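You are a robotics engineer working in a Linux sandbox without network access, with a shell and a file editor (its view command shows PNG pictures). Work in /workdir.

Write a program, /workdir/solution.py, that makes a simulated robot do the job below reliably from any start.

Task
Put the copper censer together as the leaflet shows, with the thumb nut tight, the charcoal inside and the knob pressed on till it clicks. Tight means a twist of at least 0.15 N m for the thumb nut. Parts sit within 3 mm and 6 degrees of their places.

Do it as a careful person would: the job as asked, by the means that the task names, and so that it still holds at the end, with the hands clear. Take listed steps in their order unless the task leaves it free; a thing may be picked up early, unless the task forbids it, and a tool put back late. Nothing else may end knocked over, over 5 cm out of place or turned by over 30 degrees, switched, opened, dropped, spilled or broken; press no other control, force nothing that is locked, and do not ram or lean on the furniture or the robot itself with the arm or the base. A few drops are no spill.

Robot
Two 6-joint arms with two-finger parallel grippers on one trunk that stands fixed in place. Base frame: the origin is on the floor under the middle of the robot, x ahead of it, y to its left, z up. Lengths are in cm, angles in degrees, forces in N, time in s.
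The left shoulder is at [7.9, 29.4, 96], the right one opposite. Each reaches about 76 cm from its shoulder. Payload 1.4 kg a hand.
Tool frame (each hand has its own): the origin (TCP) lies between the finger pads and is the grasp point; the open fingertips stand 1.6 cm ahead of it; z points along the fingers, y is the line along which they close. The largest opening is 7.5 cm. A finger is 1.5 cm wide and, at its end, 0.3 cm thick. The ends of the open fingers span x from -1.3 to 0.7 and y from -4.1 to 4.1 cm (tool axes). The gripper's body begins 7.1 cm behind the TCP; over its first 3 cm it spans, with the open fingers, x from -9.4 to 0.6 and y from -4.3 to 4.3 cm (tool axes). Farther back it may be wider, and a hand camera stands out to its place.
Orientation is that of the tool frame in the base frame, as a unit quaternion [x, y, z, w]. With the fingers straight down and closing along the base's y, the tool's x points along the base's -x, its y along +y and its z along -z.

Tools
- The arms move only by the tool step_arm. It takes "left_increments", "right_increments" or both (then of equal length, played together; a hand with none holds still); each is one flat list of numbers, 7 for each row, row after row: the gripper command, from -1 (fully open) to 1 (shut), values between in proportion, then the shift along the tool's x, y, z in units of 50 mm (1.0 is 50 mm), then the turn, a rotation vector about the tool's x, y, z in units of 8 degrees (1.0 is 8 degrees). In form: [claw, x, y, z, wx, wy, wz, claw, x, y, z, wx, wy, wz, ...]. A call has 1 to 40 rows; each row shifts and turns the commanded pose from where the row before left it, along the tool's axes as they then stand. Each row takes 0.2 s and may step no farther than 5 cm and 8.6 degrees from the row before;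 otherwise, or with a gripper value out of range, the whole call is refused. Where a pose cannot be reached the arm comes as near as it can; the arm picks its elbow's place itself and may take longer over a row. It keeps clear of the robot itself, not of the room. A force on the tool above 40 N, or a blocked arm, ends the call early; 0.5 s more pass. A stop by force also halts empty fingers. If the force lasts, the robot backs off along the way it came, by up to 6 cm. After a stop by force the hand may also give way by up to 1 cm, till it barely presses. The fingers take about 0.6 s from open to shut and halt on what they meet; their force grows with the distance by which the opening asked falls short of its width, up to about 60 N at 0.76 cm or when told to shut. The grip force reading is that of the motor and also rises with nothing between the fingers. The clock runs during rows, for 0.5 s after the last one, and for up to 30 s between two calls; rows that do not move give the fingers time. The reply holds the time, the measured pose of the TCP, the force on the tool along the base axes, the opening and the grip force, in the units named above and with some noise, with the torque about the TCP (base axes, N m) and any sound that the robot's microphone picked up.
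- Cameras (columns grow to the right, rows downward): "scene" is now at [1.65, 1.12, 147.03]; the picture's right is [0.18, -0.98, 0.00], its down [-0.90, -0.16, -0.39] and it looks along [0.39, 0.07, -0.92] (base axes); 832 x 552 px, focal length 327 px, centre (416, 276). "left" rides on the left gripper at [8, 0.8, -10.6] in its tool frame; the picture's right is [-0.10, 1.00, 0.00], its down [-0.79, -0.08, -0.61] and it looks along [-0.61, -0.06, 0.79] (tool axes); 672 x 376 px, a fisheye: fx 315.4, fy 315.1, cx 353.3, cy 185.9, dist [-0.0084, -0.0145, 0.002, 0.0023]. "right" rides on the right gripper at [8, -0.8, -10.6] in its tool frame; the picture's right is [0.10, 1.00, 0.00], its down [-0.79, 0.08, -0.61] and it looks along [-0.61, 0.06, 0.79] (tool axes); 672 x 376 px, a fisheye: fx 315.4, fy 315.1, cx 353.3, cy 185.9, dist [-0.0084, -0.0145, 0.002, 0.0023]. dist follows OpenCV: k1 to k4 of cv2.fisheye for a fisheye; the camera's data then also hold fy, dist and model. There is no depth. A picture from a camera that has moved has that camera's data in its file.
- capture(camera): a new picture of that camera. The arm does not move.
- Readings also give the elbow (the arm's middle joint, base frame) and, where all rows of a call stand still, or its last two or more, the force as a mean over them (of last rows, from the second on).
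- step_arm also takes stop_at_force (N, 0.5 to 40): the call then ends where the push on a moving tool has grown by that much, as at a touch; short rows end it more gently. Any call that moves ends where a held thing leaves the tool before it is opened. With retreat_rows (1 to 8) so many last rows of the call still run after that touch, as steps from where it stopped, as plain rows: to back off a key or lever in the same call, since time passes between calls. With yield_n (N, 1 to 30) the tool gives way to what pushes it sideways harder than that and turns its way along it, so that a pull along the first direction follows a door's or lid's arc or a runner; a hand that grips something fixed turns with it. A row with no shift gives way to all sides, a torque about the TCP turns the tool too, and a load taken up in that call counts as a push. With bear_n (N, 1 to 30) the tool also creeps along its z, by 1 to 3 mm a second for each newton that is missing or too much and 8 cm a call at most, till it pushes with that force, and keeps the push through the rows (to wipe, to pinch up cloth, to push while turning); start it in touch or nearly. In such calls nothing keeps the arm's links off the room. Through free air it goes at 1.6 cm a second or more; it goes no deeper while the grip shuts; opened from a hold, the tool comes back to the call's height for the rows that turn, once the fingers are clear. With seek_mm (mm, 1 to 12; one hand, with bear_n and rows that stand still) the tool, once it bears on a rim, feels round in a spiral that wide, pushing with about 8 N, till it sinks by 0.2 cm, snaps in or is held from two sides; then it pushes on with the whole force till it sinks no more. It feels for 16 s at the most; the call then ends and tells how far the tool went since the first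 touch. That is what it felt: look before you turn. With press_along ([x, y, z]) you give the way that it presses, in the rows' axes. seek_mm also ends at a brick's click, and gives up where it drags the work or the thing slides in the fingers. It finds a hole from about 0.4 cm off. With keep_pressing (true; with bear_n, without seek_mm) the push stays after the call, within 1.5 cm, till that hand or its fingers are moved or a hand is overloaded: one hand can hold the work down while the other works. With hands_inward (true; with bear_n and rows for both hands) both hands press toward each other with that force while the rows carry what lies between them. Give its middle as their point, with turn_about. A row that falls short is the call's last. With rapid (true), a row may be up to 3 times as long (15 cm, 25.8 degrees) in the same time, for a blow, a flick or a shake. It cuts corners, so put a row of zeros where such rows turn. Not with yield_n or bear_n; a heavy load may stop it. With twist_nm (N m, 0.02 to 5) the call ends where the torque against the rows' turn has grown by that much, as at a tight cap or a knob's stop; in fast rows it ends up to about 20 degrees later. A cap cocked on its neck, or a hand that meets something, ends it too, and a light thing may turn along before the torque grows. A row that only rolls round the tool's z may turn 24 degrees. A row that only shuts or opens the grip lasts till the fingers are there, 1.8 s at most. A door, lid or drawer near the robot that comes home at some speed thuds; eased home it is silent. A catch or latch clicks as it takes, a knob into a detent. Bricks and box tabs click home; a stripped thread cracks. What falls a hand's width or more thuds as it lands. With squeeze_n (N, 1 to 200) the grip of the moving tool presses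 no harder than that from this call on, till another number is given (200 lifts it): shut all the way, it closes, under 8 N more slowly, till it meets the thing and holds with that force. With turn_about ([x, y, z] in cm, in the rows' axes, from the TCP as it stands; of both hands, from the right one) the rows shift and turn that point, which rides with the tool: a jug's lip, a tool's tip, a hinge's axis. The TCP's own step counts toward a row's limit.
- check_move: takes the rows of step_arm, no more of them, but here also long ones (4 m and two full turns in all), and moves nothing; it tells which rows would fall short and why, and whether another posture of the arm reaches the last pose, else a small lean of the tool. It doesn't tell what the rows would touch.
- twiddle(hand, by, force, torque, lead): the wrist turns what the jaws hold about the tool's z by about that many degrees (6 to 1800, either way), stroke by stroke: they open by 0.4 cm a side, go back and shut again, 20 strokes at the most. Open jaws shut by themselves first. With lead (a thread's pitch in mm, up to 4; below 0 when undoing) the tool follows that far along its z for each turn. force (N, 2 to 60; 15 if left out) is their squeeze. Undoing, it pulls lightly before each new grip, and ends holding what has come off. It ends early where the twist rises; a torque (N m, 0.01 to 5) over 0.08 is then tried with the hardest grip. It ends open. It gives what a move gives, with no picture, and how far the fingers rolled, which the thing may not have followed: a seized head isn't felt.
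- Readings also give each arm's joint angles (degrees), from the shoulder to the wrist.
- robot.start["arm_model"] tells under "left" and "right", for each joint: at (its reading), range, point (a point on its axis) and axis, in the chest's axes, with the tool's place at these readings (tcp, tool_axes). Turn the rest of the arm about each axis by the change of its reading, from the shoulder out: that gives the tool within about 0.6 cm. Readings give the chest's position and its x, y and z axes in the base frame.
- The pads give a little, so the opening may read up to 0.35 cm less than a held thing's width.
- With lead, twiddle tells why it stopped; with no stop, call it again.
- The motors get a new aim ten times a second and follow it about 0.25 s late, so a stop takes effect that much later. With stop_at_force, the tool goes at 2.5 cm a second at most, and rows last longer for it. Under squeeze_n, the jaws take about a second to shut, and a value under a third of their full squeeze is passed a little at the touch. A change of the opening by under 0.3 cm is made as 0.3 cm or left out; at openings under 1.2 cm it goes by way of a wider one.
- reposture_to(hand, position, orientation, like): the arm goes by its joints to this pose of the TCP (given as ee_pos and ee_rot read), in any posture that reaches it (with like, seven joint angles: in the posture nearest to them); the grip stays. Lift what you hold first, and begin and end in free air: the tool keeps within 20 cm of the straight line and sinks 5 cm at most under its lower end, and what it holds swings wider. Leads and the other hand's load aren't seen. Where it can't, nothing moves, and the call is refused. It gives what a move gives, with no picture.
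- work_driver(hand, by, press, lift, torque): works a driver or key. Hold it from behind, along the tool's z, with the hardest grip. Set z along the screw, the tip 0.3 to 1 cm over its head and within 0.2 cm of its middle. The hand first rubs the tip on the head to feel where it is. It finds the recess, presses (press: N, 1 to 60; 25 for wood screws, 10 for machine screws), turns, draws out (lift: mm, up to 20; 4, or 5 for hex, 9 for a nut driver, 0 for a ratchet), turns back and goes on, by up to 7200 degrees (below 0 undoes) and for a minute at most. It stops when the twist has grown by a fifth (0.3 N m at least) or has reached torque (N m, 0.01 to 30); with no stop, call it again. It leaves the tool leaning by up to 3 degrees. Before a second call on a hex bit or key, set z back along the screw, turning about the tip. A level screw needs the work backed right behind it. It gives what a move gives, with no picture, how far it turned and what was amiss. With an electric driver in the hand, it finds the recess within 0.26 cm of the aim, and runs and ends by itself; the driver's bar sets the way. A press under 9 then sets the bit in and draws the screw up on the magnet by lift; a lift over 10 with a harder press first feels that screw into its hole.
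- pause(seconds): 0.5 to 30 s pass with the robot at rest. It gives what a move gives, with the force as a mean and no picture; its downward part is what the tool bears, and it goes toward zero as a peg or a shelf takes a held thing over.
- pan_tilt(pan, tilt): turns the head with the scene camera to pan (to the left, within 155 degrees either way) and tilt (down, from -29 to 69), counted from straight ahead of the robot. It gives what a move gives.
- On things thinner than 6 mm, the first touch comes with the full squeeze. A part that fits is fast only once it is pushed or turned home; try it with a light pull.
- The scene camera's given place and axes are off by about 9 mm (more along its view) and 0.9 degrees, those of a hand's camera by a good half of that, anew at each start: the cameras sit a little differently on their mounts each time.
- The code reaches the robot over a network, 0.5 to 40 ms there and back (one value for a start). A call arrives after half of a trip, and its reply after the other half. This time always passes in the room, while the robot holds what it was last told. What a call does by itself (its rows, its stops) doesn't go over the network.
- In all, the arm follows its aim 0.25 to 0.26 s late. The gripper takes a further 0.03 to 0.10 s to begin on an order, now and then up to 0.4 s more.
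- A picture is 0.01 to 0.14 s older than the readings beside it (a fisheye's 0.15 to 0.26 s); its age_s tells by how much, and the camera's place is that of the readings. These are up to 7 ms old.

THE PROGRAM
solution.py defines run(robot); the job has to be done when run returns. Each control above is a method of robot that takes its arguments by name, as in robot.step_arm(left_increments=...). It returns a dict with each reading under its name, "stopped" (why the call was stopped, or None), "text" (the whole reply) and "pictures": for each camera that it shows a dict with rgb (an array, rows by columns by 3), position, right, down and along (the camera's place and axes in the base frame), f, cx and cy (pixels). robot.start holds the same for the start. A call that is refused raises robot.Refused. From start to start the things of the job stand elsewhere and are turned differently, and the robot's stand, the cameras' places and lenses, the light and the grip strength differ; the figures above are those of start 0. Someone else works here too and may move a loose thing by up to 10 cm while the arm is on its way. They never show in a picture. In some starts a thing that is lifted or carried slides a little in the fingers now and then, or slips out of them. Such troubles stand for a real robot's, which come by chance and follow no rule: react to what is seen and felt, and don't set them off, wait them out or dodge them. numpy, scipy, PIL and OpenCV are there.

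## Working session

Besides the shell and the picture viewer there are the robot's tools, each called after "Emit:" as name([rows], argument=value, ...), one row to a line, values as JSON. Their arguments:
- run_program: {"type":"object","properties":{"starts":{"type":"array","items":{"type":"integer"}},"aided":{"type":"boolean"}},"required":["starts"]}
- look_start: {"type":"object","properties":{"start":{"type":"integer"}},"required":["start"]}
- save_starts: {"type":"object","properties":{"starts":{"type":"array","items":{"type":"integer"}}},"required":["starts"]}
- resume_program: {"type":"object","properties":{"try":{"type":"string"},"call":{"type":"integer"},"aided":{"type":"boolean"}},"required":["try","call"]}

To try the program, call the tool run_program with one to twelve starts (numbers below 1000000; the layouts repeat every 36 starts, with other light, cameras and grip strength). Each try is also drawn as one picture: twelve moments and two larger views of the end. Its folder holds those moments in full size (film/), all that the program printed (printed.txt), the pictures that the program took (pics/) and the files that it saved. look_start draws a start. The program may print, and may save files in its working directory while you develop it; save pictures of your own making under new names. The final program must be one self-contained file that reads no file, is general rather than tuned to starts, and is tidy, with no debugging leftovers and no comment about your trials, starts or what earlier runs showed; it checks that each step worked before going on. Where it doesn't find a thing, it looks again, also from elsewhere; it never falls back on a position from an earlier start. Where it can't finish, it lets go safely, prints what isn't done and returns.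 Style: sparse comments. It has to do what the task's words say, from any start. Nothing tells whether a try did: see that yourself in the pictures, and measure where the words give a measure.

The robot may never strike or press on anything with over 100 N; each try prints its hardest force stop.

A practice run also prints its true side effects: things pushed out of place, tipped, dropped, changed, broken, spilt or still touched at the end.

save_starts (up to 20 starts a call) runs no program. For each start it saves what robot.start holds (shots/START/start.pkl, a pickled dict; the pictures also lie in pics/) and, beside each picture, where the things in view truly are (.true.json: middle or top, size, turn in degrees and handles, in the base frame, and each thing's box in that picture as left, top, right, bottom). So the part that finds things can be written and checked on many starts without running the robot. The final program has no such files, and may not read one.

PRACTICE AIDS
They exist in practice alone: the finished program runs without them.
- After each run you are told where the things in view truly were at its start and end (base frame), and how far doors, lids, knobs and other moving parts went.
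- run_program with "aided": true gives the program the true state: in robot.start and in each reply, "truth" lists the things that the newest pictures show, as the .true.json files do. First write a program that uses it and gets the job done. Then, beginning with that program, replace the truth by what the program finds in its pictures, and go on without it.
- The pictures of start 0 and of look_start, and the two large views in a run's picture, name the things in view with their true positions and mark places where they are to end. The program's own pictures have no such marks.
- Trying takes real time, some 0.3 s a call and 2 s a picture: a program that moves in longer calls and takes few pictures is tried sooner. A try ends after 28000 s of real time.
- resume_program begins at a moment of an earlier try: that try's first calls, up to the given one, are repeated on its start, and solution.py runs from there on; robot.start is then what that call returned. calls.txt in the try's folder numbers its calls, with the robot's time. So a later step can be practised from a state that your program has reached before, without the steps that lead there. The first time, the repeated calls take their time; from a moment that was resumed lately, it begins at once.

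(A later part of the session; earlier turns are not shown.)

```bash
cd /workdir; wc -l dev/*.py | tail -40; cat build.sh; cat final.py
```

```text
     5 dev/t3.py
    22 dev/t30.py
    19 dev/t31.py
    22 dev/t32.py
    12 dev/t33.py
    16 dev/t34.py
    28 dev/t35.py
     9 dev/t36.py
    14 dev/t37.py
    13 dev/t38.py
    24 dev/t39.py
    25 dev/t4.py
    29 dev/t40.py
    20 dev/t41.py
    21 dev/t42.py
    33 dev/t43.py
    10 dev/t5.py
    22 dev/t50.py
    22 dev/t51.py
    21 dev/t52.py
    14 dev/t53.py
    11 dev/t54.py
    21 dev/t6.py
    16 dev/t7.py
    14 dev/t8.py
    11 dev/t9.py
   415 dev/task.py
    13 dev/top.py
    16 dev/tq.py
   191 dev/vision.py
    37 dev/x1.py
    38 dev/x2.py
     5 dev/x3.py
    22 dev/x4.py
    37 dev/x5.py
    18 dev/x6.py
    15 dev/x7.py
    25 dev/x8.py
    29 dev/x9.py
  3998 total
#!/bin/bash
cd /workdir/dev
cat head.py motion.py vision.py shapes.py seats.py sight.py fingers.py survey.py bench.py plan.py hands.py right.py task.py dbg.py $@ > ../solution.py
python3 -c "import ast;ast.parse(open('/workdir/solution.py').read())"
import re, ast
order = 'head motion vision shapes seats sight fingers survey bench plan hands right task main'.split()
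import os
s = ''.join(open(f'/workdir/dev/{n}.py').read() for n in order if os.path.exists(f'/workdir/dev/{n}.py'))
s = ''.join(l for l in s.splitlines(True) if not re.match(r'\s*(dbg|dbg_look|checkpoint|savelog)\(', l))
ast.parse(s); assert not re.search(r'dbg|TRUTH|tell\(|checkpoint', s)
open('/workdir/solution.py', 'w').write(s); print(len(s.splitlines()), 'lines; longest', max(map(len, s.splitlines())))
```

```bash
cd /workdir; cat dev/right.py
```

```text
# The range of the hand's lean near the table; the tilts at which a part can be put down, with cost and tolerance.
LEANS = (-38, 46)
STAGES = {0: (0, 15), 90: (100, 6), 180: (200, 6)}
BOSS_STAGES = {98: (100, 9), 180: (200, 6)}


def best_stage(lean, stages):
    """For a grasp at this lean to a part's axis: the cost and the tilt of the best way to put the part down."""
    options = [(np.inf, 0)]
    for rest, (cost, tolerance) in stages.items():
        for off in range(-tolerance, tolerance + 1, 3):
            options += [(cost + 25 * (off / tolerance) ** 2 + 0.01 * (lean + tilt - 4) ** 2, tilt)
                        for tilt in (off + rest, off - rest) if LEANS[0] <= lean + tilt <= LEANS[1]]
    return min(options)


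def fit_lies(cam, part, others):
    """Fit each way in which the part can rest to a picture; gives scores and bodies, the best first."""
    fits = []
    for yaw, tilt in lies(part):
        body = resting(part.shape, part.middle(), yaw, tilt)
        score, shift = search(cam, [body], 3.5, others, (0.93, 1.0, 1.07))
        if score and score > 0.25:
            body = resting(part.shape, on_level(cam, body.middle() + shift, body.middle()[2]), yaw, tilt)
            seen, share = fit_body(cam, body, others, (0.5, 0.5, 0.3), (1, 1, 15), (12, 10, 8, 6, 4, 3, 2, 2))
            score = share * (1 + 0.3 * inner_edges(cam, seen) + 0.03 * seen.up[:2] @ part.up[:2])
            place = on_level(cam, seen.middle(), body.middle()[2])
            fits.append((score, resting(part.shape, place, seen.heading(), tilt)))
    return sorted(fits, key=lambda fit: -fit[0])


def on_rod(body, seat):
    """Tell whether a body is on the rod, at its seat or a little above."""
    *aside, above = body.at - seat
    return np.hypot(*aside) < 0.75 * body.shape.radius and abs(above) < 1.2 and body.tilt() < 12


def fit_any_way(cam, part, seat):
    """The same as fit_lies for a part that is on the rod, or else propped at any tilt on or against the censer."""
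    starts, fits = [(1.0, Body(part.shape, seat))], []
    for yaw, tilt in [(0, 0), (0, 180)] + [(yaw, tilt) for tilt in range(30, 151, 30) for yaw in range(0, 360, 30)]:
        up = tipping(yaw, tilt) @ UP
        body = Body(part.shape, part.middle() - up * part.shape.height / 2, up)
        score, shift = search(cam, [body], 6.0, (), (0.8, 0.9, 1.0, 1.1, 1.2))
        starts.append((score or 0, body.moved(np.eye(3), shift)))
    for _, body in sorted(starts, key=lambda start: -start[0])[:20]:
        seen, share = fit_body(cam, body, (), 1.5, 20, (12, 10, 8, 6, 4, 3, 2, 2))
        fits.append((share * (1 + 0.3 * inner_edges(cam, seen)) * (1 + 0.5 * on_rod(seen, seat)), seen))
    return sorted(fits, key=lambda fit: -fit[0])


def settled(cam, body, floor):
    """A body that is nearly upright, or nearly rests on the level `floor`, made exactly so."""
    up = UP if body.tilt() < 6 else body.up
    level = floor + body.shape.depth(up) + up[2] * body.shape.height / 2
    middle = on_level(cam, body.middle(), level) if abs(level - body.middle()[2]) < 1.0 else body.middle()
    return Body(body.shape, middle - up * body.shape.height / 2, up)


def room_inside(p, R, balls, bowl):
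    """The hand's least gap to the wall of a bowl that it reaches into."""
    c = p + balls[:, :3] @ R.T - bowl.at
    return (np.maximum(RIM + 0.1 - np.hypot(c[:, 0], c[:, 1]), c[:, 2] - bowl.shape.height) - balls[:, 3]).min()


class Righter(Handler):
    """Stands fallen parts up again. The hand leans too little for more than a quarter turn at a time."""

    def presume(self, part):
        """Count a lost part as being in its place on the censer, till the next trouble."""
        self.leave(part)
        self.presumed.append(part)

    def inspect(self, part):
        """Look from near by how a fallen part lies."""
        arm = min(self.arms, key=lambda arm: np.linalg.norm(part.at[:2] - arm.base)
                  - 15 * (np.linalg.norm(arm.p - part.at) < 12))
        twists = np.roll([0, 25, -25], self.retries // 2)
        ways = [attitude(arm.heading(part.at) + twist, 16) for twist in twists]
        back, over = max(part.shape.radius - 3, 0), np.r_[part.middle()[:2], part.top()]
        poses = [self.within_reach(arm, over + UP * up + back * R[:, 0], R) for up in (5, 8, 12, 18) for R in ways]
        clear = [pose for pose in poses if room(*pose, hand_balls(FULL_OPEN), self.standing(), self.bounds[2]) > 1.5]
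        arm.claw = -1.0
        self.travel(arm, *(clear or poses[::-1])[0])
        self.look(arm, ignored=part)
        seat, bowl = self.seat(part.name), self.parts['bowl']
        propped = part.name in ON_ROD and np.linalg.norm((over - seat)[:2]) < SHAPES['foot'].radius + part.shape.radius
        fits = fit_any_way(arm.view, part, seat) if propped else fit_lies(arm.view, part, self.others(part))
        dbg('   LIES', part.name, ' '.join(f'{s:.2f}:{b.tilt():.0f}/{b.heading():.0f}' for s, b in fits[:5]), TRUTH.get(part.name, {}).get('tilt'))
        if not fits or fits[0][0] < 0.4:
            part.missed = True
            raise Trouble(f'the {NAMES[part.name]} is not where it was')
        part.at, part.up, part.doubt, part.missed = fits[0][1].at, fits[0][1].up, 0.5, False
        if not on_rod(part, seat):
            body = settled(arm.view, part, bowl.at[2] + BOWL_FLOOR if within(part, bowl) else TABLE)
            part.at, part.up = body.at, body.up
        dbg('   LIES AT', part.at, part.middle() - TRUTH[part.name]['centre'] if part.name in TRUTH else '')

    def turning_grasps(self, part, others):
        """The clear grasps of a tipped part, each with its cost and with the tilt at which it is to be put down."""
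        holds, grasps = [(0, lean, STAGES) for lean in range(-178, 180, 4)], []
        bowls = [other for other in others if other.name == 'bowl' and within(part, other)]
        others = [other for other in others if other not in bowls]
        if part.name == 'bowl':
            holds = [(0, lean, BOSS_STAGES) for _, lean, _ in holds if abs(lean) > 135]
            holds += [(side, lean, STAGES) for side in (1, -1) for lean in range(10, 41, 6)]
        for side, lean, stages in holds:
            (cost, tilt), balls = best_stage(lean, stages), hand_balls(opening_for(part, side))
            for yaw in range(0, 360, 15):
                p, R = taking_pose(part, yaw, lean, side)
                pitch, bank = np.degrees(np.arcsin(-R[2, :2].clip(-1, 1)))
                if R[2, 2] < -0.6 and LEANS[0] - 0.5 < pitch < LEANS[1] + 0.5 and abs(bank) < (40 if side else 16):
                    gap = room(p + UP * [[0], [5]], R, balls, others, self.bounds[2]).min()
                    gap = min([gap] + [room_inside(p, R, balls, bowl) for bowl in bowls])
                    if gap > 0.3:
                        strain = 0.01 * (pitch - 4) ** 2 + (0.02 if side else 0.1) * bank ** 2 + 20 * max(1.5 - gap, 0)
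                        grasps.append((cost + strain, lean, side, yaw, tilt))
        return grasps

    def turning_route(self, part):
        """The move that brings a tipped part nearest to upright, or at least to where it can be turned; or None."""
        ways = [part]
        if part.name in REVERSIBLE:
            ways.append(Part(part.name, part.point(part.shape.height)))
            ways[1].up = -part.up
        grasps = [(*grasp, way.at, way.up) for way in ways for grasp in self.turning_grasps(way, self.others(part))]
        grasps, places = sorted(grasps, key=lambda grasp: grasp[0]), {}
        most = np.inf if part.at[2] - part.shape.depth(part.up) > TABLE + 1 else part.tilt() - 45
        for thinking_ahead in (True, False):
            for cost, lean, side, yaw, tilt, part.at, part.up in grasps:
                leans = (lean + tilt,)
                if thinking_ahead and abs(tilt) > 45:
                    leans = (lean + tilt, 20 * np.sign(tilt)) if part.name == 'bowl' and abs(tilt) < 135 else LEANS
                elif not thinking_ahead and abs(tilt) > most:
                    continue
                for arm in sorted(self.arms, key=lambda arm: np.linalg.norm(part.at[:2] - arm.base)):
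                    if places.get((arm, leans, side), True) and arm.reaches(*taking_pose(part, yaw, lean, side), 4.0):
                        place = places[arm, leans, side] = self.free_place(arm, part, leans, side)
                        if place:
                            return Route(cost, arm, lean, side, yaw, place[1], place[0], tilt)
        return None

    def set_upright(self, part):
        for _ in range(6):
            self.inspect(part)
            if on_rod(part, self.seat(part.name)):
                self.presume(part)
                return
            if part.tilt() < 1 and part.at[2] < TABLE + 0.1:
                part.fallen = False
                return
            route = self.turning_route(part)
            if not route:
                break
            self.shift_part(part, route)
        raise Trouble(f'the {NAMES[part.name]} has fallen over and cannot be stood up')
```

```bash
cd /workdir; cat dev/task.py dev/main.py
```

```text
class Builder(Righter):
    """Puts the censer together."""

    def make_room(self, site):
        """Bring the foot to the site, and move each part that the censer would bar."""
        for _ in range(8):
            moves = self.clearing_moves(site)[1]
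            if not moves:
                break
            self.shift_part(*moves[0])
            if moves[0][0].name == 'foot':
                site = self.seat('foot')

    def place_foot(self):
        self.check_table()
        site = self.choose_site()
        dbg('site', site)
        self.make_room(site)
        if np.linalg.norm(site - self.seat('foot')) > 2:
            raise Trouble('the foot is not where both hands can work on it')

    def fetch(self, name):
        """Take a part up for the censer, if need be by way of a place on the table, or with more lean."""
        part, self.leeway = self.parts[name], 0
        self.check_table()
        self.make_room(self.seat('foot'))
        for _ in range(8):
            route = self.next_move(part, self.seat('foot'), self.others(part))
            if route and route.end[2] > TABLE + 1:
                part.route = route
                self.pick(part, route)
                return
            move = (part, route) if route else self.leeway and self.unblocking_move(part, self.seat('foot'))
            if move:
                self.shift_part(*move)
            else:
                self.leeway = min(self.leeway + 5, 12)
        raise Trouble(f'there is no way to bring the {NAMES[name]} to the censer')

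    def hover(self, arm, base, z, yaw):
        """Hold the part a little above the level z, over the axis of the part `base`."""
        top = max(part.top() for part in self.groups()[0])
        if np.linalg.norm((arm.held().at - base.at)[:2]) > 1.2 or arm.held().at[2] < z:
            self.travel(arm, *self.holding_pose(arm, np.r_[base.at[:2], max(z + 4.0, top + 2.0)], yaw))
            self.sight(arm, base)
        for _ in range(3):
            arm.go(*self.within_reach(arm, *self.holding_pose(arm, np.r_[base.at[:2], z + 1.5], yaw)), step=0.6)
            self.sight(arm, base)
            miss = arm.held().at - np.r_[base.at[:2], z + 1.5]
            dbg('   over', miss)
            if abs(miss[2]) < 0.7 and np.linalg.norm(miss[:2]) < 0.7:
                break

    def touch_down(self, arm, base, z, offset):
        arm.nudge(arm.hold.at, np.r_[base.at[:2] + offset, z], 0.06, 4)
        arm.dip(arm.hold.at, z - 0.7)

    def back_off(self, arm, base, z, yaw):
        arm.dip(arm.hold.at, z + 1.2)
        self.sight(arm, base)
        p, R = self.within_reach(arm, *self.holding_pose(arm, np.r_[base.at[:2], z + 1.5], yaw))
        if np.linalg.norm(turn_of(R @ arm.R.T)) > np.radians(3):
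            arm.go(p, R)
            self.sight(arm, base)

    def peck(self, arm, base, z, yaw, test):
        """Set the held part down at the level z, each time where it most likely goes in, till the test says so."""
        steps = np.arange(-20, 21) * 0.025
        grid = np.stack(np.meshgrid(steps, steps), -1)
        ways = attitude(arm.heading(base.at), 0)[:2, :2]
        odds = np.exp(-0.5 * ((grid @ ways / (0.2, 0.11)) ** 2).sum(-1))
        self.hover(arm, base, z, yaw)
        for _ in range(14):
            offset = grid.reshape(-1, 2)[cv2.GaussianBlur(odds, (0, 0), 3).argmax()]
            self.touch_down(arm, base, z, offset)
            tried = (arm.held().at - base.at)[:2]
            dbg('   peck', offset @ ways, '->', tried @ ways, round(arm.held().at[2] - z, 2))
            if test(arm, base, z):
                return
            odds *= 1 - 0.85 * np.exp(-(np.linalg.norm(grid - tried, axis=-1) / 0.13) ** 4)
            self.back_off(arm, base, z, yaw)
        raise Trouble(f'the {NAMES[arm.load.name]} does not go on')

    def miss(self, arm, base, z):
        """Look how far the held part is from the level z on the axis of `base`: sideways and upward."""
        self.sight(arm, base)
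        miss = arm.held().at - np.r_[base.at[:2], z]
        dbg('   MISS', miss, tell(arm.load.name, base.name))
        return np.linalg.norm(miss[:2]), miss[2]

    def sunk(self, arm, base, z):
        """Tell whether the held part has gone in below the level z; a stir helps it off a chamfer."""
        depth = DEPTHS.get(arm.load.name, 0.4)
        if arm.held().at[2] > z - 0.4:
            arm.stir(1.0, 1.8)
            dbg('   stirred', arm.held().at - np.r_[base.at[:2], z])
        if arm.held().at[2] > z - depth:
            return False
        aside, above = self.miss(arm, base, z)
        return above < -depth and aside < (0.6 if above < -0.4 else 0.25)

    def caught(self, arm, base, z):
        """Turn the nut on the rod's tip; a light pull then tells whether the thread has taken it."""
        arm.stir(1.0, 1.8)
        arm.follow(arm.orbit(arm.held().at, STROKE, arm.p, arm.R, -0.15), False)
        return self.held_back(arm)

    def held_back(self, arm):
        level = arm.held().at[2]
        arm.dip(arm.hold.at, level + 1.0)
        dbg('   pull', level - TABLE - ROD, arm.held().at[2] - level)
        return arm.held().at[2] < level + 0.55

    def offset_seen(self, arm, part):
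        """How far a part on the censer is from its place and how much it tilts; None where the picture is unclear."""
        self.sight(arm, self.parts['foot'], part if part.shape.mark else None)
        part.at = self.seat(part.name)
        if part.shape.mark:
            contrast, seen = find_mark(arm.view, part, 1.0)
            dbg('   mark', contrast, seen.at - part.at)
            if part.name == 'disc':
                contrast, seen = max((contrast, seen), find_propped(arm.view, self.parts['pan']), key=lambda f: f[0])
            clear = contrast > part.shape.mark.contrast
        else:
            seen, share = fit_body(arm.view, part, self.others(part), 0.3, 4, (10, 6, 4, 3, 2, 2))
            dbg('   share', share, seen.at - part.at)
            clear = share > 0.35
        return (seen.middle() - part.middle(), seen.tilt()) if clear else None

    def sits(self, arm, part, slack=0.0):
        """Look at a part on the censer, if need be also from lower down, and tell whether it is in its place."""
        part.at, views = self.seat(part.name), []
        for again in (False, True):
            if again:
                p = np.r_[part.at[:2], max(part.top() + 4.5, arm.p[2])] + 3 * attitude(arm.yaw(), 0)[:, 0]
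                arm.go(*self.within_reach(arm, p, attitude(arm.yaw(), max(arm.route.lean + 5, 28))))
            view = self.offset_seen(arm, part)
            dbg('   SITS', part.name, view, tell(part.name, 'bowl' if SEATS[part.name] > 8 else 'foot'))
            if view:
                views.append(view)
                shift, tilt = (np.mean(v, 0) for v in zip(*views))
                miss = max(np.linalg.norm(shift), np.linalg.norm((part.at + shift - self.support(part).at)[:2]))
                if part.name in THREADED or miss < SLACK[part.name] + slack and tilt < 4.5:
                    part.at = part.at + shift * bool(part.shape.mark)
                    return True
        if not views:
            part.fitted, part.lost = False, True
            raise Trouble(f'the {NAMES[part.name]} is not on the censer')
        part.at = part.at + shift
        return False

    def support(self, part):
        return self.parts[SUPPORTS.get(part.name, 'foot')]

    def release(self, arm):
        part = arm.load
        self.leave(part)
        self.let_go(arm, GRIPS[part.name].release)
        self.withdraw(arm, part)

    def resume(self, part):
        """Fetch a part; or, if it is on the censer already, bring the empty hand back over it."""
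        if not part.fitted:
            self.fetch(part.name)
            return part.route
        route, arm = part.route, part.route.arm
        arm.claw, arm.route = 1 - 2 * GRIPS[part.name].opening / FULL_OPEN, route
        p, R = grasp_pose(part.name, part.at, route.end_yaw, route.lean, route.side)
        self.travel(arm, np.r_[p[:2], max(other.top() for other in self.groups()[0]) + 3.5], R)
        return route

    def fit(self, name, insert):
        """Fetch a part, put it on and let go; it is gripped anew for as long as it does not sit right."""
        part = self.parts[name]
        route = self.resume(part)
        for attempt in range(5):
            meant = None
            if route.arm.load:
                insert(route.arm, route.end_yaw)
                meant = route.arm.held().at - self.seat(name)
                self.release(route.arm)
            if name == 'disc' and not self.sits(route.arm, self.parts['pan'], 0.05):
                self.fit('pan', insert)
                route, meant = self.resume(part), None
            if self.sits(route.arm, part, 0.015 * attempt):
                return
            if meant is not None:
                part.stray = np.clip(0.6 * (part.at - self.seat(name) - meant)[:2], -0.2, 0.2)
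            self.pick(part, route._replace(yaw=route.end_yaw))
        raise Trouble(f'the {NAMES[name]} does not sit right')

    def thread(self, arm, yaw):
        name, foot = arm.load.name, self.parts['foot']
        self.peck(arm, foot, TABLE + ROD, yaw, self.sunk)
        arm.grip(0, GRIPS[name].squeeze / 4)
        self.lower(arm, self.seat(name), yaw)
        self.miss(arm, foot, TABLE + SEATS[name])

    def set_in(self, arm, yaw):
        """Bring the pan or the charcoal to just over its seat, with the fingertips clear of the pan's rim."""
        part, bowl = arm.load, self.parts['bowl']
        z, offset, force = TABLE + SEATS[part.name], np.zeros(3), 2.5
        self.hover(arm, bowl, z, yaw)
        for attempt in range(12):
            goal = (self.support(part).at - bowl.at)[:2] / 2 - part.stray
            gap = max(0.25, PAN_RIM + 0.45 - arm.spot(TIP)[2] + arm.held().at[2])
            arm.nudge(arm.hold.at, np.r_[bowl.at[:2] + goal, z + gap] + offset, 0.05, 4)
            arm.dip(arm.hold.at, z + gap + offset[2], force)
            self.sight(arm, bowl)
            miss = arm.held().middle()[:2] - bowl.at[:2] - goal
            above, clear = arm.held().at[2] - z - gap, arm.spot(TIP)[2] - z - PAN_RIM
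            dbg('   SET', offset, '->', miss, 'gap', round(gap, 2), round(above, 2), tell(part.name, 'bowl'), 'clear', round(clear, 2))
            if clear > 0.2 and above < 0.35 and np.linalg.norm(miss) < 0.1 + 0.012 * attempt:
                return
            offset = np.clip(offset - np.r_[0.4 * miss, 0.6 * above], (-0.3, -0.3, 0), (0.3, 0.3, 0.5))
            force = min(force + 1.5 * (above > 0.45), 7)
            if above < 0.7:
                arm.dip(arm.hold.at, z + 1.2 + offset[2])
        raise Trouble(f'the {NAMES[part.name]} does not come to the middle')

    def cover(self, arm, yaw):
        self.peck(arm, self.parts['bowl'], self.parts['bowl'].top(), yaw, self.sunk)

    def clicked(self):
        return 'snap' in self.link.heard or 'click' in self.link.heard

    def press_home(self, arm):
        """Press the held knob ever harder till it clicks."""
        for force in (10, 16, 16, 22):
            if not self.clicked():
                arm.press(arm.hold.at, force)
                dbg('   press', force, arm.held().at - self.seat('knob'))
            if not self.clicked() and force == 16:
                arm.stir(0.6, 1.2)
        arm.press(arm.hold.at, 10)
        arm.press(arm.hold.at, 1)

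    def fit_knob(self):
        """Put the knob on the lid's peg and press; till it clicks, it is gripped anew, which sets it straight."""
        knob, lid = self.parts['knob'], self.parts['lid']
        if knob.fitted and self.clicked():
            return
        route, self.link.heard = self.resume(knob), ''
        arm = route.arm
        if arm.load:
            self.peck(arm, lid, lid.top(), route.end_yaw, self.sunk)
        for _ in range(4):
            if not arm.load:
                self.sits(arm, knob)
                self.grasp(knob, route._replace(yaw=route.end_yaw))
            self.press_home(arm)
            self.release(arm)
            if self.clicked():
                dbg('KNOB', tell('knob', 'lid'))
                return
        raise Trouble('the knob does not click')

    def fit_nut(self):
        nut = self.parts['nut']
        if not nut.fitted:
            self.fetch('nut')
            self.peck(nut.route.arm, self.parts['foot'], TABLE + ROD, nut.route.end_yaw, self.caught)
            self.let_go(nut.route.arm, GRIPS['nut'].release)
            self.leave(nut)
        self.tighten()

    def stroke(self, arm, angle, force, look):
        """Roll back, grip the nut and turn it by `angle`, pressing down with `force`; gives the twist at the end."""
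        nut, grip = self.parts['nut'], GRIPS['nut']
        pose = grasp_pose('nut', nut.at - UP * 0.1, arm.yaw(), grip.lean, 0)
        arm.follow(arm.orbit(nut.at, STROKE - angle, *pose))
        if look:
            self.sight(arm, nut)
        arm.place(PAD, nut.at + UP * (grip.height - 0.1), 0.25, 0.25)
        dbg('   pad', arm.spot(PAD) - nut.at)
        arm.grip(0, grip.squeeze, 5)
        if arm.width < 1.0:
            nut.fitted, nut.lost = False, True
        if abs(arm.width - grip.width) > 0.3:
            raise Trouble('the fingers missed the thumb nut')
        if force:
            arm.press(PAD, force)
        begun = arm.roll()
        arm.follow(arm.orbit(nut.at, STROKE, arm.p, arm.R, -0.12, 4 if force else 8), False, force)
        twist = self.link.state[arm.name + '_ft_torque'][2]
        nut.at[2] = max(nut.at[2] - PITCH * (arm.roll() - begun) / 360, TABLE + SEATS['nut'])
        dbg('   stroke', force, round(arm.roll() - begun), 'twist', twist, 'lag', (arm.aim - arm.q - arm.sag)[5].round(2), tell('nut', 'foot') if look else '')
        arm.press(PAD, 0)
        arm.grip(TURNING_WIDTH, rows=3)
        return twist

    def holds_twist(self, arm, idle):
        """The foot would spin before the nut is tight, so these short strokes press it onto the table."""
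        good = 0
        for force in (12, 12, 18, 18):
            twist = self.stroke(arm, 55, force, True) - idle
            good += twist > TIGHT + 0.08
            if good == 2 or twist < 0.08:
                break
        return good == 2

    def tighten(self):
        nut, lean = self.parts['nut'], GRIPS['nut'].lean
        far = {arm: np.linalg.norm(nut.at[:2] - arm.base) for arm in self.arms}
        arm = min(self.arms, key=lambda arm: np.linalg.norm(arm.p - nut.at))
        if np.linalg.norm(arm.p - nut.at) < 4 and far[arm] > max(45, min(far.values()) + 1.5):
            self.withdraw(arm, nut)
        if np.linalg.norm(arm.p - nut.at) > 3:
            arm = min(far, key=far.get)
            arm.claw = 1 - 2 * TURNING_WIDTH / FULL_OPEN
            self.travel(arm, *grasp_pose('nut', nut.at + UP * 4, arm.heading(nut.at), lean, 0))
            self.sight(arm, nut)
            arm.go(*grasp_pose('nut', nut.at, arm.heading(nut.at), lean, 0), step=0.7)
        for stroke in range(22):
            near = nut.at[2] < TABLE + SEATS['nut'] + 0.2
            twist = self.stroke(arm, 2 * STROKE, 0, near or stroke % 2 == 0)
            idle = np.median(self.twists or [0.08])
            if not near:
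                self.twists.append(twist)
            if (twist > idle + 0.06 or nut.at[2] == TABLE + SEATS['nut']) and self.holds_twist(arm, idle):
                nut.at = self.seat('nut')
                self.withdraw(arm, nut)
                dbg('TIGHT', tell('nut', 'foot'))
                return
        raise Trouble('the thumb nut does not get tight')

    def engaged(self, arm):
        """Tell whether the held part is on the rod or has clicked, so that it must not be carried off."""
        name, (*aside, above) = arm.load.name, arm.held().at - self.seat('foot')
        if np.hypot(*aside) > 1:
            return False
        if name == 'nut':
            return above < ROD + 0.3 and self.held_back(arm)
        return self.clicked() if name == 'knob' else name in THREADED and above < ROD - 0.5

    def free_hands(self):
        for arm in self.arms:
            if not arm.load:
                arm.press(PAD, 0)
                arm.grip(np.clip(arm.width + 1.2, 2.5, FULL_OPEN), rows=4)
            elif self.engaged(arm):
                self.release(arm)

    def is_due(self, part):
        """Tell whether a lost part was on its way to the censer."""
        return part.lost and bool(part.route) and not self.parts['foot'].lost

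    def recover(self):
        """Free the hands, look for everything anew and stand up what has fallen.

        A part that was lost on its way to the censer, and that the table does not show, is looked for there."""
        self.free_hands()
        for part in self.presumed:
            part.fitted, part.lost = False, part.lost or part.fitted
        groups = self.survey()
        missing = self.seek([group for group in groups if not (self.is_due(group[0]) and self.retries % 2)])
        for part in filter(self.is_due, [group[0] for group in groups]):
            self.presume(part)
            if part.name in ON_ROD:
                part.at[2], part.fitted, part.fallen = TABLE + (SEATS[part.name] + ROD) / 2, False, True
        for arm in self.arms:
            if arm.load:
                arm.load.fallen = arm.load.name in LIES
                self.put_aside(arm)
        for part in self.standing():
            if part.fallen:
                self.set_upright(part)
        require([part for part in missing if part.lost])

    def persist(self, step, *arguments):
        self.presumed = []
        for self.retries in range(ATTEMPTS):
            try:
                if self.retries:
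                    self.recover()
                return step(*arguments)
            except SETBACKS as trouble:
                dbg('RETRY', trouble)
                if self.retries == ATTEMPTS - 1:
                    raise
                print(f'Looking again: {trouble}.')

    def set_down(self, arm):
        """Put the held part on a free place; failing that, lower it where it is till it rests, and open."""
        try:
            if arm.load:
                self.put_aside(arm)
        except SETBACKS:
            if arm.load:
                arm.dip(PAD, TABLE)
                self.let_go(arm, 0.6)

    def stand_back(self, finished):
        """End with empty hands, clear of everything."""
        moves = [] if finished else [(self.free_hands,)]
        moves += [(self.set_down, arm) for arm in self.arms] + [(self.park, arm) for arm in self.arms]
        for move, *arguments in moves:
            try:
                move(*arguments)
            except SETBACKS as trouble:
                print(f'While standing back: {trouble}.')

    def steps(self):
        return [('find the parts', self.get_bearings),
                ('stand the foot within reach', self.place_foot),
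                ('put the stem on the rod', self.fit, 'stem', self.thread),
                ('put the ash dish on the rod', self.fit, 'dish', self.thread),
                ('put the bowl on the rod', self.fit, 'bowl', self.thread),
                ('screw the thumb nut on tight', self.fit_nut),
                ('stand the fire pan in the bowl', self.fit, 'pan', self.set_in),
                ('lay the charcoal on the pan', self.fit, 'disc', self.set_in),
                ('put the lid on', self.fit, 'lid', self.cover),
                ('press the knob on', self.fit_knob)]


def run(robot):
    builder = Builder(robot)
    left = builder.steps()
    try:
        while left:
            dbg('STEP', left[0][0], round(time.process_time()))
            builder.persist(*left[0][1:])
            left.pop(0)
    except SETBACKS as trouble:
        dbg('TROUBLE', trouble)
        print(f'Stopped: {trouble}.')
    builder.stand_back(finished=not left)
    print('Not done: ' + '; '.join(step[0] for step in left) + '.' if left else 'The censer is put together.')
    dbg('DONE', round(time.process_time()))
    savelog()
```

```bash
cd /workdir; cat dev/x9.py; cat seg.sh; cat ov2.sh; ls runs | grep ^048; for r in 325 327; do echo == $r; grep -n -E "LIES|DROP|TROUBLE|Looking|route|ROUTE" runs/048_start$r/dbg.txt | tail -22 | cut -c1-200; done
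```

```text
# practice harness: strand the bowl on the rod's tip and the nut in the bowl
_hover = Builder.hover
TODO = ['bowl', 'nut']
def hover(self, arm, base, z, yaw):
    _hover(self, arm, base, z, yaw)
    n = arm.load.name
    if n in TODO:
        TODO.remove(n)
        a = RNG.uniform(0, 6.28); off = np.r_[np.cos(a), np.sin(a)] * (1.2 if n == 'nut' else 0.12)
        arm.place(arm.hold.at, np.r_[base.at[:2] + off, z + (1.0 if n == 'nut' else 0.5)], 0.08, 0.3)
        dbg('DROP', n, tell(n, 'foot'))
        part = arm.load; part.at[:2] = arm.held().at[:2]
        arm.load = arm.hold = None; arm.bear(0)
        arm.grip(min(arm.width + 0.8, 7.5), rows=4)
        self.link.call('pause', seconds=2.0)
        self.link.call('capture', camera=arm.name)
        dbg('DROPPED', n, tell(n, 'foot'))
        raise Trouble(f'the {n} slipped out (test)')
Builder.hover = hover
Builder.tighten = lambda self: None
_steps = Builder.steps
Builder.steps = lambda self: _steps(self)[:6]
_run = run
def run(robot):
    global RNG
    RNG = np.random.default_rng(int(abs(sum(robot.start['left_ee_pos'])) * 1000))
    try: _run(robot)
    finally: savelog()
#!/bin/bash
# seg.sh RUN from to [width]
awk -v a=$2 -v b=$3 '$1>=a && $1<=b' runs/$1/dbg.txt | grep -v -e ' nudge' -e ' dip ' -e ' search' -e '  at ' -e ' lift ' -e '   fit' -e 'still' -e CHECKP | sed -e 's/shift.*held/held/' -e 's/ shift \[.*//' -e 's/np.float64//g' -e 's/; the commanded pose.*//' | cut -c1-${4:-190}
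#!/bin/bash
for d in runs/$1*; do echo "== $d"; grep -e STEP -e RETRY -e TROUBLE -e DONE -e '!' $d/dbg.txt | grep -v -e snap -e 'left the tool; the commanded pose is now the measured one {}' | awk '/STEP/{s=s" "$1; next} {print}END{print "steps at" s}' | cut -c1-130; done
048_start324
048_start325
048_start326
048_start327
048_start328
048_start329
048_start330
048_start331
== 325
412:165    LIES bowl 2.24:1/-52 0.44:158/83 0.40:29/-144 0.34:88/-89 0.33:126/96 0
413:165    LIES AT [41.24  3.93 80.7 ] [ 0.01 -0.14 -0.02]
443:178    LIES nut  0
462:188    LIES nut 1.31:0/-180 0.72:90/-156 0.70:180/170 0.60:90/-126 0.55:90/157 0
463:188    LIES AT [49.02 -3.7  74.  ] [ 0.32  0.   -0.01]
519:214 DROP nut TRUE nut off [ 1.1 -0.5] z 2.06 tilt 4 rel 238 base yaw -136
520:217 DROPPED nut TRUE nut off [ 1.5 -0.4] z 0.16 tilt 11 rel 223 base yaw -136
536:229    LIES nut 1.13:11/154 1.12:10/154 1.08:11/155 1.08:11/155 0.69:85/-55 11
537:229    LIES AT [42.71  3.67 82.63] [ 0.12 -0.09  0.01]
620:271    LIES nut 0.94:9/145 0.90:9/146 0.90:9/148 0.88:9/147 0.88:9/147 11
621:271    LIES AT [43.01  3.85 82.61] [ 0.4   0.09 -0.01]
649:287    LIES nut 1.12:11/155 1.11:11/154 1.09:11/154 0.82:85/-17 0.81:86/-17 11
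650:287    LIES AT [42.86  3.76 82.63] [0.28 0.   0.01]
734:329    LIES nut 1.07:11/153 1.05:11/150 1.01:11/152 1.01:11/150 1.00:11/151 11
735:329    LIES AT [42.91  3.83 82.64] [0.33 0.07 0.01]
762:346    LIES nut 1.23:10/155 1.23:11/154 1.22:10/153 1.22:10/152 0.99:87/-34 11
763:346    LIES AT [42.88  3.9  82.63] [0.29 0.15 0.01]
849:387    LIES nut 1.20:10/154 1.18:10/154 1.18:10/153 0.88:90/13 0.85:89/13 11
850:387    LIES AT [42.92  3.84 82.63] [0.33 0.09 0.01]
877:404    LIES nut 1.19:10/154 1.18:10/153 1.17:10/154 1.15:10/153 0.70:83/-54 11
878:404    LIES AT [42.93  3.92 82.63] [0.34 0.17 0.01]
893:409 TROUBLE the thumb nut is not where it was
== 327
441:172    LIES nut 1.29:0/-180 0.71:180/131 0.55:90/149 0.51:90/-52 0.50:90/-157 0
442:172    LIES AT [41.92 12.61 74.  ] [ 0.02  0.01 -0.01]
449:175    LIES knob 1.03:0/-180 0.83:90/152 0.77:90/-29 0.71:90/-21 0.71:90/-41 0
450:175    LIES AT [53.46  6.1  74.  ] [-0.04  0.1   0.05]
509:204 DROP nut TRUE nut off [-0.9 -0.6] z 1.76 tilt 3 rel 123 base yaw -25
510:207 DROPPED nut TRUE nut off [-1.2 -0.6] z 0.26 tilt 14 rel 130 base yaw -25
579:242    LIES nut 0.84:142/-163 0.84:31/24 0.83:22/18 0.82:22/17 0.80:23/16 14
580:242    LIES AT [37.74 -3.58 83.02] [ 1.04  0.24 -0.93]
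597:252    LIES nut 1.18:25/21 1.16:26/21 1.16:25/20 1.15:25/21 1.14:25/21 14
598:252    LIES AT [38.52 -3.13 81.26] [ 1.14  0.46 -1.51]
614:262    LIES nut 0.95:13/55 0.90:18/56 0.90:18/55 0.87:18/57 0.86:19/58 14
615:262    LIES AT [37.28 -3.57 82.67] [ 0.09  0.   -0.06]
640:277    LIES nut 1.04:14/53 1.02:14/49 1.01:14/56 1.01:14/50 1.01:14/50 14
641:277    LIES AT [37.27 -3.51 82.69] [ 0.07  0.05 -0.04]
718:317    LIES nut 0.87:79/27 0.84:23/44 0.83:24/45 0.81:24/46 0.79:23/46 14
719:317    LIES AT [37.99 -3.64 83.71] [ 0.29 -0.26  0.44]
746:332    LIES nut 1.09:30/46 1.09:28/55 1.08:30/44 1.06:28/46 1.06:28/46 14
747:332    LIES AT [38.23 -2.66 81.61] [ 0.89  0.79 -1.19]
764:342    LIES nut 1.22:147/-162 1.16:147/-162 1.16:147/-163 1.09:27/14 1.07:26/13 14
765:342    LIES AT [36.94 -3.8  84.29] [0.2  0.02 0.32]
800:362    LIES nut 1.09:2/83 1.04:143/-163 1.01:31/12 1.00:31/16 0.99:29/13 14
801:362    LIES AT [38.04 -3.43 81.81] [ 0.94  0.24 -0.9 ]
```

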